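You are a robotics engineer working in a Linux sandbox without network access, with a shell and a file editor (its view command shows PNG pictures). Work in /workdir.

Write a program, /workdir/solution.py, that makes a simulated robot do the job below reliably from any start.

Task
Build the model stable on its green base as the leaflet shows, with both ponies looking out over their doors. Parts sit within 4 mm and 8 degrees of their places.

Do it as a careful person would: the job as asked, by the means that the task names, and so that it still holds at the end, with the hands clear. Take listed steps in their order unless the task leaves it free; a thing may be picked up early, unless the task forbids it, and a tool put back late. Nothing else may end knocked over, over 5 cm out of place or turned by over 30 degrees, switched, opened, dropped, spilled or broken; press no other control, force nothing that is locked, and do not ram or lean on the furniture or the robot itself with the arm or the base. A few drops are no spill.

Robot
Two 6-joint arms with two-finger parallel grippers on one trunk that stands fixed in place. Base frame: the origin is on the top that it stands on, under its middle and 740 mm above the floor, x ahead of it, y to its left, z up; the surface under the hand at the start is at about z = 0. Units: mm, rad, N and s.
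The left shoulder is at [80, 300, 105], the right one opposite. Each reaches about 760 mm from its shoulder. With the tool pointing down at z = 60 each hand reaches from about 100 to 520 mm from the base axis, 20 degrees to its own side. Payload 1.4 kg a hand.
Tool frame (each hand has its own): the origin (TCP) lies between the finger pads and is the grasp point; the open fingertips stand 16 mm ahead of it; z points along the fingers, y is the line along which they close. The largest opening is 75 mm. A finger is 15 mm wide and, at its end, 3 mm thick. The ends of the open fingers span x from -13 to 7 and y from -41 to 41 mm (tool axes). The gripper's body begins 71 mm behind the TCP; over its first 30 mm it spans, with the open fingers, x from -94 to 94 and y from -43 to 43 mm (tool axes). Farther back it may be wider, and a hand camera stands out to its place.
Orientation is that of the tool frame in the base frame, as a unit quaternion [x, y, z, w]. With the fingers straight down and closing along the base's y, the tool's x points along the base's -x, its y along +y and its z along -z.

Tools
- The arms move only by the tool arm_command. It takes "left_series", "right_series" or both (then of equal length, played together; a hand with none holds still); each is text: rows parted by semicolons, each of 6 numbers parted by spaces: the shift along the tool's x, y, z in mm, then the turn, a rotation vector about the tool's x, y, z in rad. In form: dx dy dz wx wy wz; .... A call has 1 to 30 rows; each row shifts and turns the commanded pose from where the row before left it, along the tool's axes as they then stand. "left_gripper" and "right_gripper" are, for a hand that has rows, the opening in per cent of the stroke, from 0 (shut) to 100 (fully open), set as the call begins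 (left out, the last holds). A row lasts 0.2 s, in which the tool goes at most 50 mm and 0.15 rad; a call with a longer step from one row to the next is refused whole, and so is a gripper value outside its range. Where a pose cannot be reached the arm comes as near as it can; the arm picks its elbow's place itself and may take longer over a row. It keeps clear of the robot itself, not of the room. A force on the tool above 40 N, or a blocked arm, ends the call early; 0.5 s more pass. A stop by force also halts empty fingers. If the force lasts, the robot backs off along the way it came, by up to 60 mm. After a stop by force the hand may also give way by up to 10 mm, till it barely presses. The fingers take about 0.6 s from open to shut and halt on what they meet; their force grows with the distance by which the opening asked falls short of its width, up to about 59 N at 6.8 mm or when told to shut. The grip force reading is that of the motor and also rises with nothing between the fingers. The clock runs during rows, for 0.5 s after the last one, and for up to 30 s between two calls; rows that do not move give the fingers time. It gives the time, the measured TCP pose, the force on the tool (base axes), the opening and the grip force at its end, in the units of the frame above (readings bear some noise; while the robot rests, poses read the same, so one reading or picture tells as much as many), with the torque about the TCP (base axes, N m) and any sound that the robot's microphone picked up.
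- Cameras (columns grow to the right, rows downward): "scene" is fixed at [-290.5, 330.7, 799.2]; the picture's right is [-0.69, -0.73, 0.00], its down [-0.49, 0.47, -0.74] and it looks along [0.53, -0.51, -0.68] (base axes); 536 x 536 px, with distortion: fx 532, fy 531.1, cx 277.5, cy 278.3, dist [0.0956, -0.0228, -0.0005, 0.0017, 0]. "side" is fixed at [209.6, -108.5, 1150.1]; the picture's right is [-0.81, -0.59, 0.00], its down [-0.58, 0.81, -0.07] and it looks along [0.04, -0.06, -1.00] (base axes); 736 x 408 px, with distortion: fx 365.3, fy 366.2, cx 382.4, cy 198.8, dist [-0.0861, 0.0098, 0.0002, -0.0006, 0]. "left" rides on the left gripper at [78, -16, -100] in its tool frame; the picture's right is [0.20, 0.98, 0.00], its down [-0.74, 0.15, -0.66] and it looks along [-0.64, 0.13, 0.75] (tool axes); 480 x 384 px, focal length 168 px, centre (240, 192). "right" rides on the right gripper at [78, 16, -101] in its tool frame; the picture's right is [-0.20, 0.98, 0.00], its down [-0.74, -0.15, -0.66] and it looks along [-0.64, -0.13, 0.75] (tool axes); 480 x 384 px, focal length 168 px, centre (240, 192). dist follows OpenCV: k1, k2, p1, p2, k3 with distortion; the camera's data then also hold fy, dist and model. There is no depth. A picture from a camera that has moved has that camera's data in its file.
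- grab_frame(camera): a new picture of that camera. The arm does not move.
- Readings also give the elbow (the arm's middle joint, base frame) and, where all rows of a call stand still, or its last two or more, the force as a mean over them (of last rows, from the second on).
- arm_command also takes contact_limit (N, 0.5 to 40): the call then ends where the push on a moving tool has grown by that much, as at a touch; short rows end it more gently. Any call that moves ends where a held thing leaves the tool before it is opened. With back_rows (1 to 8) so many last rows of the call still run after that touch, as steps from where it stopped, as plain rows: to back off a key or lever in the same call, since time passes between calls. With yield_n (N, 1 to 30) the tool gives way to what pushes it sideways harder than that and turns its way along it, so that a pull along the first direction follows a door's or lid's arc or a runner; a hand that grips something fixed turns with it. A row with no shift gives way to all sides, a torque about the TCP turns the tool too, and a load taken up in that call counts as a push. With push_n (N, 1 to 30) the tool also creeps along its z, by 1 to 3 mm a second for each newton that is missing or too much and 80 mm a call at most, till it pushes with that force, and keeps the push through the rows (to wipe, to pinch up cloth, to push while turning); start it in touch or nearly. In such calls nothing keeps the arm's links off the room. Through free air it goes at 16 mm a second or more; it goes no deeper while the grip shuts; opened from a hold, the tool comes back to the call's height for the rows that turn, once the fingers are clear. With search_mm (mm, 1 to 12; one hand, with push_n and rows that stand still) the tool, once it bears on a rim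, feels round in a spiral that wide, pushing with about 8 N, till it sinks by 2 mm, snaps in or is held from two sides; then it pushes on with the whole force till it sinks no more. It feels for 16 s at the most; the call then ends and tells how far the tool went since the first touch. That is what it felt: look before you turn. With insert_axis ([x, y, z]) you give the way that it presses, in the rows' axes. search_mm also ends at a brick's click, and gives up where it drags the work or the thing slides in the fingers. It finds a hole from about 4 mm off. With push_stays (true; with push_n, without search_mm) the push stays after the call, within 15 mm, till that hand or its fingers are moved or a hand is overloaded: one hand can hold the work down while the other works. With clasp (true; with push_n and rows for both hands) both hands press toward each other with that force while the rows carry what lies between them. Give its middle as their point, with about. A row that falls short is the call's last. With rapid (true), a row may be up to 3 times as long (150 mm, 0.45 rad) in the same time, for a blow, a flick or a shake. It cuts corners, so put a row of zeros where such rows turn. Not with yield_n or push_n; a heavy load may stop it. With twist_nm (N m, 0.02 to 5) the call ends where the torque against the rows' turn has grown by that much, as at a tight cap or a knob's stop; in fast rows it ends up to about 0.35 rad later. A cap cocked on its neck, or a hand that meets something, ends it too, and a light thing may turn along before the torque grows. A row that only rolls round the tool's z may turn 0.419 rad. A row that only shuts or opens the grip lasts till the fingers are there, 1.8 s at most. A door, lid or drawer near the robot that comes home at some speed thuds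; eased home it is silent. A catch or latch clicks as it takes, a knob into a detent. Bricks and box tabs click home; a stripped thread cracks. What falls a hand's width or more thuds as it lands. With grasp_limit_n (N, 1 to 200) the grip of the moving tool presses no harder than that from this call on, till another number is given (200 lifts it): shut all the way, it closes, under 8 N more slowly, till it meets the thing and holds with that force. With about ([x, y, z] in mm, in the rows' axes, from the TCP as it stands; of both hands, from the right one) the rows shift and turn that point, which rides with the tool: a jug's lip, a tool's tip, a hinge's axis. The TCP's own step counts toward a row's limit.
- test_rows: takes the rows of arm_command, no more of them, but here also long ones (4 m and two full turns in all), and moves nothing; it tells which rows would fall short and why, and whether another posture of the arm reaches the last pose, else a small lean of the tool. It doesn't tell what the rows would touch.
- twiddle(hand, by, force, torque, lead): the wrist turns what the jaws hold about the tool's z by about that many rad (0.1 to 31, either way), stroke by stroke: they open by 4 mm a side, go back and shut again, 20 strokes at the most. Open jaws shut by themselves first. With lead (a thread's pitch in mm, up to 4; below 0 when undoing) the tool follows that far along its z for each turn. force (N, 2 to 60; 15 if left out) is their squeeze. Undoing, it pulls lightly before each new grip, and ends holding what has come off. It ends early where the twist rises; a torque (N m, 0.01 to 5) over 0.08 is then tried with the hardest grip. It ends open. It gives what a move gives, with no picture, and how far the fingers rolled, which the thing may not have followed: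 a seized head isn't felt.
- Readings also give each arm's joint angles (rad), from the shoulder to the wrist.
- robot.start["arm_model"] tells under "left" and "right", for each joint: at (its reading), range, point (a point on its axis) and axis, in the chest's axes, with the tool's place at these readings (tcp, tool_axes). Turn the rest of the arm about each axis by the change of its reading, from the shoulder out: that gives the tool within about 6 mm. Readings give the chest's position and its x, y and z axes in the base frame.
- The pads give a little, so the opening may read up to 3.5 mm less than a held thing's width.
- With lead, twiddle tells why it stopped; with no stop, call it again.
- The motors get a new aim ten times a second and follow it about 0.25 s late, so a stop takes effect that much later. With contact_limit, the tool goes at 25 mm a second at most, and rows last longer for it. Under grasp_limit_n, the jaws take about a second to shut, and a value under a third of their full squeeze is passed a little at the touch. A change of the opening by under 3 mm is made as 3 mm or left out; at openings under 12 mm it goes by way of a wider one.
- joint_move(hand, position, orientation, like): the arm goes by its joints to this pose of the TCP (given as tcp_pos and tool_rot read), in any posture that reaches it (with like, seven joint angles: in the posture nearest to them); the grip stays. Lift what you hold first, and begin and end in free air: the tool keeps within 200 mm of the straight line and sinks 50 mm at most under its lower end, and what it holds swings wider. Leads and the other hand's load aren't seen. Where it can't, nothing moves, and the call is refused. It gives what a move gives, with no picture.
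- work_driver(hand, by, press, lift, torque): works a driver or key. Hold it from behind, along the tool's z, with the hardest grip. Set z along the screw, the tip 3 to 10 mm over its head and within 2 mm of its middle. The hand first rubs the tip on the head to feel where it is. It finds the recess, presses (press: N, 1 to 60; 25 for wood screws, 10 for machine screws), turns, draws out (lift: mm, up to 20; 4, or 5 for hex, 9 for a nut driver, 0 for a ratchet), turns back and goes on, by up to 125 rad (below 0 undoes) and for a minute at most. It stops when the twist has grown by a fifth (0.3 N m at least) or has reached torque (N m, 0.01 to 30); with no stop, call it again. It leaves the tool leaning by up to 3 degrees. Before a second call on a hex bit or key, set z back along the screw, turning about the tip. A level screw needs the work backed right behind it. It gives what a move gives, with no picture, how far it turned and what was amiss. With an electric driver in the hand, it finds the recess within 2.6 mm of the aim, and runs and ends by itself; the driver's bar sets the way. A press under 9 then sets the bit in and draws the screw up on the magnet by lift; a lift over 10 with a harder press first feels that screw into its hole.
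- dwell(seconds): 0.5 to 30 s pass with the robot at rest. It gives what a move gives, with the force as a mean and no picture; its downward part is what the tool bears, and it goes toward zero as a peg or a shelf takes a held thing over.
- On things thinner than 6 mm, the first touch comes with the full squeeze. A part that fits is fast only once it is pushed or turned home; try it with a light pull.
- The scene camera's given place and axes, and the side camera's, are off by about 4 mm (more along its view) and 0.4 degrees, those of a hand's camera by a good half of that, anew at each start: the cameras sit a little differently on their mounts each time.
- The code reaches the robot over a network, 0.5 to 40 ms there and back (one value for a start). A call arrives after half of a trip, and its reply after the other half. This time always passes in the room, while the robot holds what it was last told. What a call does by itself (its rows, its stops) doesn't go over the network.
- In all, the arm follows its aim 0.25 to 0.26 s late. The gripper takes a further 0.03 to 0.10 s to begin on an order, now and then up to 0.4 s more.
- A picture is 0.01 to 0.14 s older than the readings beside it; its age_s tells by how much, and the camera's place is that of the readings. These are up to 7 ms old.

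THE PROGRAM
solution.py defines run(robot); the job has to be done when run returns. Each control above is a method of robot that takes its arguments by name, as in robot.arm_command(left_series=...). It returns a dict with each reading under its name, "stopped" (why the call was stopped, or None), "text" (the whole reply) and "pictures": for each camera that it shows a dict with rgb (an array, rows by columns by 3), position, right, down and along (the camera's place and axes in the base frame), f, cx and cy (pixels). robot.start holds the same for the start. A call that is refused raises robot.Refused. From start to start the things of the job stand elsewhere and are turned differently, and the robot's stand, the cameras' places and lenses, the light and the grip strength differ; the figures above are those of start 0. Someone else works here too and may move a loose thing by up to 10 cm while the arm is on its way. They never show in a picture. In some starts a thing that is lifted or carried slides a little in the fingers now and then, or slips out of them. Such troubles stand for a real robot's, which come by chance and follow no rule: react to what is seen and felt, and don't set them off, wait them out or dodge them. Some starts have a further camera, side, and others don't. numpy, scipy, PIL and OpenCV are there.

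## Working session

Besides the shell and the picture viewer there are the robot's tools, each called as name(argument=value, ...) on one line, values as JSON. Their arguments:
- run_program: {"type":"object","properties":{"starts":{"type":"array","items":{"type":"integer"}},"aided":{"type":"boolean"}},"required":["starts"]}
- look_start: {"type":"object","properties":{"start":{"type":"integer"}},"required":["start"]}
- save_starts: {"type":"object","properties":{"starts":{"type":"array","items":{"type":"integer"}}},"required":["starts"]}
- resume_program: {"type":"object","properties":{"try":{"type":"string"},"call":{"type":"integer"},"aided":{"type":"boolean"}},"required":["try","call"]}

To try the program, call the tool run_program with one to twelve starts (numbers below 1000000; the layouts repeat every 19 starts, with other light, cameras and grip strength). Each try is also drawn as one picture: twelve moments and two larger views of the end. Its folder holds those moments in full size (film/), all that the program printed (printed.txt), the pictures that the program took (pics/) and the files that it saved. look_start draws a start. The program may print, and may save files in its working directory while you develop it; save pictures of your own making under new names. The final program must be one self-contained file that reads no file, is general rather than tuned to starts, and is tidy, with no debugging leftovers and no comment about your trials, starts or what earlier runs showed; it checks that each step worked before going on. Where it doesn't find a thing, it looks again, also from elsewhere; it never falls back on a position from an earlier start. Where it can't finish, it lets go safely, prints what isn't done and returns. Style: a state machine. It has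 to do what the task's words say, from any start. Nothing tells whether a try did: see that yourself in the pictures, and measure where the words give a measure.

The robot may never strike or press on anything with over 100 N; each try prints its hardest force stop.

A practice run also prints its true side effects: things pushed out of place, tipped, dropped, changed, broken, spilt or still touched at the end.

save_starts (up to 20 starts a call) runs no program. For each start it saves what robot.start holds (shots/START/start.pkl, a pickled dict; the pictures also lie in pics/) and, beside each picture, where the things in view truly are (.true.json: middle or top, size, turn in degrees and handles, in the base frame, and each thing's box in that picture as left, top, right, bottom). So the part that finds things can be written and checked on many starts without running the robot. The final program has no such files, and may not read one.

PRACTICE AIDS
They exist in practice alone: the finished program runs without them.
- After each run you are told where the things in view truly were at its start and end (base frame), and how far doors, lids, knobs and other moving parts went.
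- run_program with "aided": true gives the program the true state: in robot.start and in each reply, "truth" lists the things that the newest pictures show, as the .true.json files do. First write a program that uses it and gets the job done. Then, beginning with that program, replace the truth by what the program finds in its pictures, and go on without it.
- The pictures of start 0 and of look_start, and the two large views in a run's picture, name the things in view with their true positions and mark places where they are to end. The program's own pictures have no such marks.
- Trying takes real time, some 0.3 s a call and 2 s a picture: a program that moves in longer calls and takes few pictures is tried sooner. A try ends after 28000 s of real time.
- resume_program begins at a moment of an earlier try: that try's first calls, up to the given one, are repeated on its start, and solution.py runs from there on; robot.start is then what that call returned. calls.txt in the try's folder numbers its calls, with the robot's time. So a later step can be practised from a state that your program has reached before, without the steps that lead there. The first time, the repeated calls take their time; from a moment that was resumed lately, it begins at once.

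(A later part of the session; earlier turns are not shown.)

```bash
cd /workdir; ls; wc -l src/*.py; ls runs | tail -30; free -m
```

```text
build.py
dev
pics
r
runs
shots
solution.py
src
start0
tmp
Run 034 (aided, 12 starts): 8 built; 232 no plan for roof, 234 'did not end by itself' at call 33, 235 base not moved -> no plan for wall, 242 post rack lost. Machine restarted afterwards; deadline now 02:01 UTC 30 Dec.
   170 src/10_math.py
   226 src/20_shapes.py
   394 src/30_vision.py
   157 src/35_finding.py
   191 src/40_space.py
   124 src/45_parts.py
   188 src/50_arm.py
   252 src/60_room.py
   230 src/70_plan.py
   330 src/80_handling.py
   161 src/90_job.py
  2423 total
030_start191
030_start193
030_start195
030_start196
030_start197
030_start199
031_start210
031_start214
031_start217
031_start219
031_start220
031_start221
032_start210
032_start217
032_start219
032_start221
033_start228
033_start231
034_start230
034_start232
034_start234
034_start235
034_start237
034_start241
034_start242
034_start244
034_start245
034_start246
034_start252
034_start254
               total        used        free      shared  buff/cache   available
Mem:            3984         354        3498          13         369        3630
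Swap:              0           0           0
```

```bash
cd /workdir; cat src/70_plan.py
```

```text
# ---------------------------------------------------------------- choosing arms, grips and resting places

class Move:
    """One arm takes a thing by a grip and sets it into a seat, turned about the vertical and with one corner first;
    or it drags it there."""

    def __init__(self, arm, thing, grip, seat, turn=0.0, cost=0.0, dragged=False):
        self.arm, self.thing, self.grip, self.seat = arm, thing, grip, seat
        self.turn, self.cost, self.corner, self.dragged = turn, cost, (0, 0), dragged


class Planner:
    """Plans for one thing in the room as it is now. The bolder it is (0 to 1), the less room it asks for."""
    RELAY_COST = 4.0

    def __init__(self, room, thing, boldness=0.0):
        self.room, self.thing, self.kind, self.boldness = room, thing, thing.kind, boldness
        self.spaces = {arm: room.space(arm, *room.family(thing), alone=True) for arm in room.arms}
        self.least = np.array([0.045, 1.2, 4]) - boldness * np.array([0.03, 2.2, 3.5])

    def awkwardness(self, arm, grip, room_to_open, poses):
        """Grows as the hand nears a joint's limit or an obstacle with the thing at these poses."""
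        hand, cost = hand_balls(arm.side, grip.width + 2 * room_to_open), 0.0
        for T in poses:
            q = solve(arm.tool.shoulder, T @ grip.pose, self.least[0])
            if q is None:
                return np.inf
            fingers, rest = map(min, np.split(self.spaces[arm].arm_gaps(arm.tool, q, hand), [2 * len(FINGER_BALLS)]))
            if fingers < self.least[1] or rest < self.least[2]:
                return np.inf
            cost = max(cost, 0.12 / slack(q) + 4 / max(fingers, 0.5) + 8 / rest)
        return cost

    def taking(self, arm, grip, world, depth):
        likeness = sum(np.exp(-apart(grip.pose, failed.grip.pose)[1] / 0.3) for failed in self.thing.failures
                       if failed.arm is arm)
        return grip.cost + likeness + self.awkwardness(arm, grip, self.kind.room, [world, shift(z=depth + 8) @ upright(world)])

    def setting(self, arm, grip, world, depth):
        far = norm(world[:2, 3] - arm.tool.shoulder[:2]) / 400
        lifts = [depth + (6 if depth > 50 else 14), depth / 2, self.kind.drop * (depth > 50)]
        return far ** 2 + self.awkwardness(arm, grip, RELEASE, [shift(z=z) @ world for z in lifts])

    def feeding(self, move, corner):
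        """How awkward it is to feed the thing into its seat with this corner first."""
        foot, rim = self.kind.foot, move.seat.world @ rot_z(move.turn) @ shift(z=move.seat.depth)
        poses = [rim @ foot.tipped(corner, inset, height) for inset, height in (
            (foot.inset, 10), (foot.inset, -foot.dip), (-2, -foot.dip))]
        nearside = np.dot(corner, move.grip.pose[:2, 0])
        failures = sum(failed.seat is move.seat and failed.corner == corner for failed in self.thing.failures)
        return self.awkwardness(move.arm, move.grip, 0, poses) + 0.3 * (1 + nearside) + 2 * failures

    def way_in(self, arm, grip, world, room_to_open):
        """The pose from which the open hand can go straight to a grip on the thing at this pose, or None."""
        space = self.spaces[arm].with_solids([(world @ T, half) for T, half in self.thing.shape.solids])
        return way_out(arm.tool, world @ grip.pose, hand_balls(arm.side, grip.width + 2 * room_to_open), space, self.boldness)

    def moves(self, arm, grip, seat, cost):
        turns = 2 * np.pi * np.arange(self.kind.turns) / self.kind.turns
        return [Move(arm, self.thing, grip, seat, turn, cost + self.setting(arm, grip, seat.world @ rot_z(turn), seat.depth))
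                for turn in turns]

    def best_of(self, moves, world=None, limit=np.inf):
        """The best of some moves (from a pose, if the thing is yet to be taken) that can be carried out, or None."""
        best = None
        for move in sorted(moves, key=lambda move: move.cost):
            if move.cost >= limit - 0.3:
                break
            if move.seat.depth:
                extra, move.corner = min((self.feeding(move, corner), corner) for corner in self.kind.foot.corners)
                move.cost += 0.4 * extra
            end = shift(z=self.kind.drop * bool(move.seat.between)) @ move.seat.world @ rot_z(move.turn)
            if (move.cost < limit and self.way_in(move.arm, move.grip, end, RELEASE) is not None
                    and (world is None or self.way_in(move.arm, move.grip, world, self.kind.room) is not None)):
                best, limit = move, move.cost
        return best

    def best_move(self, world, depth, seat, limit=np.inf):
        """The best move from a pose into a seat, or None."""
        moves = []
        for arm, grip in itertools.product(self.room.arms, self.kind.grips):
            cost = self.taking(arm, grip, world, depth)
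            if cost < limit:
                moves += self.moves(arm, grip, seat, cost)
        return self.best_of(moves, world, limit)

    def best_drag(self, world, seat, limit=np.inf):
        """The best move from a pose into a seat that does not lift the thing, or None."""
        way, best = [world] + line(world, seat.world, 15, 0.15), None
        for arm, grip in itertools.product(self.room.arms, self.kind.grips):
            cost = grip.cost + self.awkwardness(arm, grip, self.kind.room, way[::-1])
            if cost < limit and all(self.way_in(arm, grip, T, self.kind.room) is not None for T in (world, seat.world)):
                best, limit = Move(arm, self.thing, grip, seat, cost=cost, dragged=True), cost
        return best

    def onward(self, arm, seats):
        """The best move into one of these seats for the thing as it lies in the hand, or None."""
        grip = Grip(inverse(self.thing.local), arm.held_width)
        return self.best_of([move for seat in seats for move in self.moves(arm, grip, seat, 0)])

    def resting_places(self, seat):
        """Free seats of the racks and, for what can stand there, free places on the table on the way to a seat."""
        room, random = self.room, self.room.estimate.random
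        places = [Seat(self.kind, other.parent, other.local, other.depth) for other in room.rack_seats
                  if other.kind.foot is self.kind.foot]
        if self.kind is VANE:
            return [Seat(VANE, hole.parent, hole.local @ rot_z(angle * DEG), hole.depth)
                    for hole in places for angle in range(0, 360, 15)]
        if places:
            return [place for place in places if all(apart(place.world, thing.world)[0] > 10 or thing.seat is None
                                                     for thing in room.things)]
        balls, space = outline_balls(self.thing.shape), room.space(None, self.thing, table=False)
        for _ in range(600):
            part = random.random()
            spot = part * self.thing.world[:2, 3] + (1 - part) * seat.world[:2, 3] + random.normal(size=2) * 80
            world = flat(*spot, random.uniform(-np.pi, np.pi))
            if len(places) < 30 and 150 < spot[0] < 500 and space.gap(moved_balls(world, balls)) > 20:
                places.append(Seat(self.kind, None, world, 0))
        return places

    def next_move(self, seat, sooner=None):
        """The move that brings the thing into a seat, or else to a place from which it can be brought there.
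        Such a first move may be planned for the room as it is sooner."""
        thing, swivels = self.thing, self.kind is VANE and self.thing.parent is self.room.post_rack
        depth, sooner = thing.seat.depth if thing.seat else 0, sooner or self
        best, ends = self.best_move(thing.world, depth, seat), []
        limit = np.inf if best is None else best.cost - self.RELAY_COST
        for place in self.resting_places(seat) if limit > 4 else []:
            second = self.best_move(place.world, place.depth, seat, limit)
            if second:
                ends.append(place)
                spare = 2 * (limit - second.cost)
                first = sooner.best_drag(thing.world, place, spare) if swivels else sooner.best_move(thing.world, depth, place, spare)
                if first:
                    best, limit = first, second.cost + first.cost / 2
        return sooner.first_stroke(seat, ends) if swivels and not best else best

    def first_stroke(self, seat, ends):
        """The first of two strokes that turn the vane in its hole to one of these places, or None."""
        strokes = [self.best_drag(self.thing.world, place) for place in self.resting_places(seat)
                   if any(self.best_drag(place.world, end) for end in ends)]
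        return min(filter(None, strokes), key=lambda move: move.cost, default=None)


def early_swivel(room):
    """The stroke that the vane needs before it can be taken, to be made while the roof is not yet in the way; or None."""
    (roof_seat,), (vane_seat,) = room.steps[-2:]
    sooner, memory = Planner(room, room.vane), room.estimate.remember()
    room.roof.parent, room.roof.local = roof_seat.parent, roof_seat.local
    move = Planner(room, room.vane).next_move(vane_seat, sooner)
    room.estimate.recall(memory)
    return move if move and move.dragged else None


def next_goal(room):
    """The next place of the leaflet's steps, the farthest first, and a part for it; None when all are filled."""
    def distance(frame):
        return norm(frame.world[:3, 3] - room.nearest_arm(room.base).tool.shoulder)

    for free in filter(None, map(room.vacant, room.steps)):
        seat = max(free, key=distance)
        spare = [thing for thing in room.things if thing.kind is seat.kind and not room.in_place(thing)]
        return seat, min(spare, key=lambda thing: (thing.seat in room.rack_seats, distance(thing)))
    return None


def rehearse(room, base, limit=np.inf):
    """How hard it would be to build the stable on a base at this pose, or anything over the limit."""
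    memory, total = room.estimate.remember(), 0.0
    room.base.local = base
    while total < limit and (goal := next_goal(room)):
        seat, thing = goal
        move = thing is room.roof and early_swivel(room) or Planner(room, thing).next_move(seat)
        total += move.cost + 0.5 * max(move.cost - 4, 0) ** 2 + 2 * (move.seat is not seat) if move else 100
        thing, seat = (move.thing, move.seat) if move else (thing, seat)
        thing.seat, thing.parent, thing.local = seat, seat.parent, seat.local
    room.estimate.recall(memory)
    return total


def building_ease(room, arm, base):
    """How far from their limits the joints can stay when the tall panels are fed into a base at this pose."""
    grips, hand = [grip for grip in WALL_GRIPS if grip.cost < 0.3], hand_balls(arm.side, 14)

    def ease(seat, grip):
        postures = [solve(arm.tool.shoulder, base @ shift(z=z) @ seat.local @ grip.pose, -1) for z in (seat.depth + 6, 0)]
        if any(q is None for q in postures):
            return -1
        return min(min(slack(q), own_gap(arm.tool, q, hand) / 60) for q in postures)

    return min(max(ease(seat, grip) for grip in grips) for step in room.steps for seat in step if seat.kind in (WALL, DIVIDER))


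def base_moves(room):
    """Moves that slide the base to different places, the most promising first."""
    base, planner, random = room.base, Planner(room, room.base), room.estimate.random
    arm = room.nearest_arm(base)
    balls, space = outline_balls(base.shape), room.space(None, *room.family(base), table=False)
    least, found, given = min(10, space.gap(moved_balls(base.world, balls)) - 1), [], []

    def cost(world):
        distance, angle = apart(base.world, world)
        crowding = 12 / max(space.gap(moved_balls(world, balls)), 1)
        return 25 * max(0, 0.2 - building_ease(room, arm, world)) + distance / 150 + angle / 3 + crowding

    for turn in range(1500):
        centre, width = (random.choice([T for _, T in found[:8]]), 0.2) if found and turn > 900 else (base.world, 1.0)
        step = random.uniform(-1, 1, 3) * (150, 150, 1) * width * random.random() ** 0.5
        world = shift(*step[:2]) @ centre @ rot_z(step[2])
        if all(space.gap(moved_balls(T, balls)) > least for T in line(base.world, world, 15, 0.1)[::-1]):
            found = sorted(found + [(cost(world), world)], key=lambda entry: entry[0])
    for _, world in found:
        if all(np.dot(apart(world, other), (1, 130)) > 35 for other in given):
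            move = planner.best_drag(base.world, Seat(BASE, None, world, 0), 6)
            if move:
                given.append(world)
                yield move


def base_move(room):
    """The move that slides the base to where it is easiest to build on it, or None if it is as well left alone."""
    best, limit = None, np.inf
    for count, move in enumerate(itertools.islice(base_moves(room), 8)):
        if count >= 3 and limit < 100:
            break
        total = rehearse(room, move.seat.world, limit)
        room.note("rehearse", move.seat.world, float(total))
        if total < limit:
            best, limit = move, total
    return best if rehearse(room, room.base.world, limit + 2) >= limit + 2 else None
```

```bash
cd /workdir; cat src/90_job.py; cat dev/h.py; cat solution.py
```

```text
# ---------------------------------------------------------------- the job

class Job:
    """The state machine. Each state is a method that does one step and returns the next state, or None at the end."""
    PATIENCE = 8

    def __init__(self, robot):
        self.room = Room(robot)
        self.goal = self.thing = self.move = None
        self.arranged, self.troubles, self.moves, self.setbacks = False, [], 0, 0

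    def run(self):
        state = self.survey
        while state:
            state = self.step(state)

    def step(self, state):
        try:
            return state()
        except Trouble as trouble:
            self.room.note("TROUBLE", trouble)
            self.troubles.append(str(trouble))
            if state == self.give_up:
                return self.report
            return self.recover if len(self.troubles) < self.PATIENCE else self.give_up

    @property
    def carrier(self):
        return next((arm for arm in self.room.arms if arm.held), None)

    def survey(self):
        """Finds all that is lost."""
        room = self.room
        survey(room)
        needed = room.lost - {room.leaflet}
        if needed:
            raise Trouble("not found: " + ", ".join(sorted(thing.name for thing in needed)))
        return self.onward()

    def onward(self):
        if not self.arranged:
            return self.arrange
        return self.place if self.carrier else self.choose

    def arrange(self):
        """Slides the base to where there is room to build on it."""
        inspect(self.room, self.room.base)
        self.move = base_move(self.room) if len(self.troubles) < 4 else None
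        if self.move:
            self.room.use(self.move.arm)
            slide_base(self.move)
        self.arranged = True
        return self.choose

    def choose(self):
        """Takes up the next place and its part."""
        seat, self.thing = next_goal(self.room) or (None, None)
        if seat is not self.goal:
            self.goal, self.troubles, self.moves = seat, [], 0
        if seat is None:
            return self.finish
        self.moves += 1
        if self.moves > 2 * self.PATIENCE:
            raise Trouble(f"the {self.thing.name} gets no nearer to its place")
        return self.prepare if self.thing is self.room.roof and self.moves < 4 else self.plan

    def prepare(self):
        """Turns the vane, if need be, so that it can be taken once the roof is on."""
        self.move = None
        inspect(self.room, self.room.vane)
        self.move = early_swivel(self.room)
        return self.turn if self.move else self.plan

    def plan(self):
        self.move = None
        inspect(self.room, self.thing)
        moves = (Planner(self.room, self.thing, boldness).next_move(self.goal) for boldness in (0, 0.35, 0.7))
        self.move = move = next(filter(None, moves), None)
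        if move is None:
            raise Trouble(f"no hand can bring the {self.thing.name} to its place")
        self.room.note("=====", self.thing, self.goal.local[:2, 3], move.arm.side, move.seat is self.goal, inverse(move.grip.pose), move.cost)
        return self.turn if move.dragged else self.pick

    def turn(self):
        self.room.note("===== swivel False", self.move.cost)
        self.room.use(self.move.arm)
        swivel(self.move)
        return self.check

    def pick(self):
        self.room.use(self.move.arm)
        self.setbacks = 0
        pick_up(self.move)
        return self.place

    def place(self):
        """Sets the part in. If it keeps failing with this hold, sets it aside to be taken anew."""
        arm, planner = self.room.use(self.carrier), Planner(self.room, self.thing, 1)
        move = planner.onward(arm, [self.move.seat] * (self.setbacks < 2))
        move = move or planner.onward(arm, planner.resting_places(self.goal))
        if move is None:
            raise Trouble(f"there is no place for the {self.thing.name}")
        self.room.note("ASIDE" if move.seat is not self.move.seat else "set")
        self.move = move
        Insertion(move).run()
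        return self.check

    def check(self):
        """Makes sure that the part sits in its seat; if it does not, it is to be taken again from where it is."""
        arm, thing, seat = self.move.arm, self.move.thing, self.move.seat
        if seat.parent is not None and not sits_well(arm, thing):
            thing.seat = Seat(thing.kind, seat.parent, thing.local, seat.depth, seat.between)
            raise Trouble(f"the {thing.name} does not sit well")
        return self.choose

    def recover(self):
        """Frees the hands from whatever they touch and looks again."""
        room, move = self.room, self.move
        if move:
            move.thing.failures.append(move)
        self.setbacks += 1
        for arm in room.arms:
            if arm.held and arm.opening < EMPTY:
                room.lose(arm.held)
                arm.held = None
            if arm.shut and not arm.held:
                arm.release()
            arm.withdraw()
        if room.lost - {room.leaflet}:
            return self.survey
        if self.carrier and move.seat.parent:
            inspect(room, move.seat.parent, self.carrier)
        return self.onward()

    def give_up(self):
        """Sets down what is held and clears the hands."""
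        room, arm = self.room, self.carrier
        if arm and arm.opening > EMPTY:
            arm.withdraw()
            planner = Planner(room, arm.held, 1)
            move = planner.onward(arm, planner.resting_places(self.goal))
            with contextlib.suppress(Trouble):
                if move:
                    Insertion(move).run()
        for arm in room.arms:
            if arm.shut:
                arm.release()
        return self.finish

    def finish(self):
        with contextlib.suppress(Trouble):
            self.room.use(None)
        return self.report

    def report(self):
        missing = [seat.kind.name for step in self.room.steps for seat in self.room.vacant(step)]
        print(f"Not in place: {', '.join(missing)} ({self.troubles[-1]})." if missing else "The stable is built.")


def run(robot):
    Job(robot).run()
# development harness: logging, checkpoints
import sys,os,pickle,time,glob
sys.path.insert(0,'/workdir/dev');sys.path.insert(0,'/workdir/tmp')
from lib import *
import lib
np.set_printoptions(precision=1,suppress=True,linewidth=170)
def d6(T): return untwist(T)*[1,1,1,1/DEG,1/DEG,1/DEG]
def xyh(T): return np.r_[T[:2,3],heading(T)/DEG]
def fmt(a):
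    if isinstance(a,Frame): return a.name
    if isinstance(a,np.ndarray) and a.shape==(4,4): return '['+' '.join('%.1f'%v for v in d6(a))+']'
    if isinstance(a,np.ndarray): return '['+' '.join('%.1f'%v for v in a.ravel())+']'
    if isinstance(a,float): return '%.2f'%a
    return str(a)
def note(self,*a):
    with open('log.txt','a') as f: f.write('%d %s\n'%(getattr(self,'calls',0),' '.join(map(fmt,a))))
Room.note=note
_call=Room.call
def call(self,control,**a):
    r=_call(self,control,**a);self.calls=getattr(self,'calls',0)+1
    if r.get('stopped') or 'out of reach' in r.get('text',''): self.note('STOP',r['stopped'],' '.join(l for l in r['text'].split('\n') if not l.startswith(('left_','right_','time','chest')))[:250])
    t=r.get('text','')
    if control=='grab_frame' and r.get('truth'):
        with open('truth.pkl','ab') as f: pickle.dump((self.calls,r['truth']),f)
    for l in t.split('\n'):
        if 'sound' in l.lower() or 'heard' in l.lower(): self.note('SOUND',l[:150])
    return r
Room.call=call
def dump(R,name,*more):
    rb=R.robot;R.robot=None;pickle.dump((R,)+more,open(name,'wb'));R.robot=rb
_shoot=Room.shoot
def shoot(R,arm,*a):
    shot=_shoot(R,arm,*a);os.makedirs('st',exist_ok=True);dump(R,'st/%04d.pkl'%R.calls,shot.arm,shot.view.rgb.astype('u1'),shot.view.focal,shot.view.centre,shot.subject)
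    return shot
Room.shoot=shoot
def look(self,*a):
    R=self.room;shot=R.shoot(self,*a);R.observe(shot)
    if not shot.fitted: R.note('UNFITTED')
    return shot
Arm.look=look
_measure=Insertion.measure
@functools.cache
def _label(code,line):
    import linecache
    first=next(n for n in range(code.co_firstlineno,line+1) if 'self.measure(' in linecache.getline(code.co_filename,n))
    return dict(aim='hover',enter='dip',lower='lower').get(code.co_name,'push' if first==line else 'righted')
def measure(self,**k):
    m=_measure(self,**k);f=sys._getframe(1)
    self.room.note(_label(f.f_code,f.f_lineno),np.array(m),untwist(inverse(self.rim)@self.thing.world)[3:]/DEG,'top %.1f'%self.heights().max());return m
Insertion.measure=measure
def refresh(R):
    vars(R).setdefault('unseen',set(R.lost))
    kinds={k.name:k for k in [BASE,POST,WALL,DIVIDER,DOOR,ROOF,TROUGH,*PONIES,VANE,LEAFLET,POST_RACK,PANEL_RACK]}
    for t in R.things: t.kind=kinds[t.kind.name];t.shape=t.kind.shape;vars(t).setdefault('failures',[])
    for a in R.arms: vars(a).setdefault('shut',bool(a.held))
    for s in R.rack_seats+[t.seat for t in R.things if t.seat]: s.kind=kinds[s.kind.name]
    for old,new in zip(sum(R.steps,[]),sum(stable_seats(R.base,R.roof),[])):
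        between=old.between;vars(old).update(vars(new));old.between=between
    R.vane=next(t for t in R.things if t.kind is VANE)
    R.table.shape=TABLE_SHAPE;R.trunk.shape=TRUNK_SHAPE
    for a in R.arms:
        for f,sh in zip(a.fingers,FINGER_SHAPES): f.shape=sh
        for L in (a.limbs,a.parked_limbs):
            for f,sh in zip(L,LIMBS.values()): f.shape=sh
    return R
TABLE_SHAPE=Shape().box((-100, -1500, -20), (700, 1500, 0), "table").done();TRUNK_SHAPE=trunk_shape();FINGER_SHAPES=[finger_shape(1),finger_shape(-1)]
def drive(robot,resume=None,until=None):
    """runs the job with a checkpoint before each state; resume=(run dir, call)"""
    if robot.start['time']>0:
        resume=[f for f in glob.glob('/workdir/runs/*_start%s/ck*_%.1f.pkl'%(os.getcwd().split('start')[-1],robot.start['time'])) if os.getcwd() not in f]
        R,job,name=pickle.load(open(sorted(resume)[-1],'rb'));R.robot=robot;refresh(R);state=getattr(job,name)
        for k,v in dict(arranged=True,moves=0,troubles=[],setbacks=0,thing=job.move and job.move.thing).items(): vars(job).setdefault(k,v)
    else: job=Job(robot);state=job.survey
    def hook(state):
        R=job.room;dump(R,'ck%d_%.1f.pkl'%(getattr(R,'calls',0),R.reply['time']),job,state.__name__);R.note('>',state.__name__)
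        if until and until(job,state.__name__): raise SystemExit
    job.hook=hook
    try:
        while state:
            del job.hook;hook(state);job.hook=None
            state=job.step(state) if hasattr(job,'step') else state()
    except SystemExit: pass
    except Exception:
        import traceback;job.room.note('CRASH',traceback.format_exc()[-700:])
    return job
def placed(job): return sum(job.room.base in t.chain()[1:] for t in job.room.things)
import sys; sys.path.insert(0,'/workdir/dev')
from h import *
def run(robot):
    drive(robot)
```

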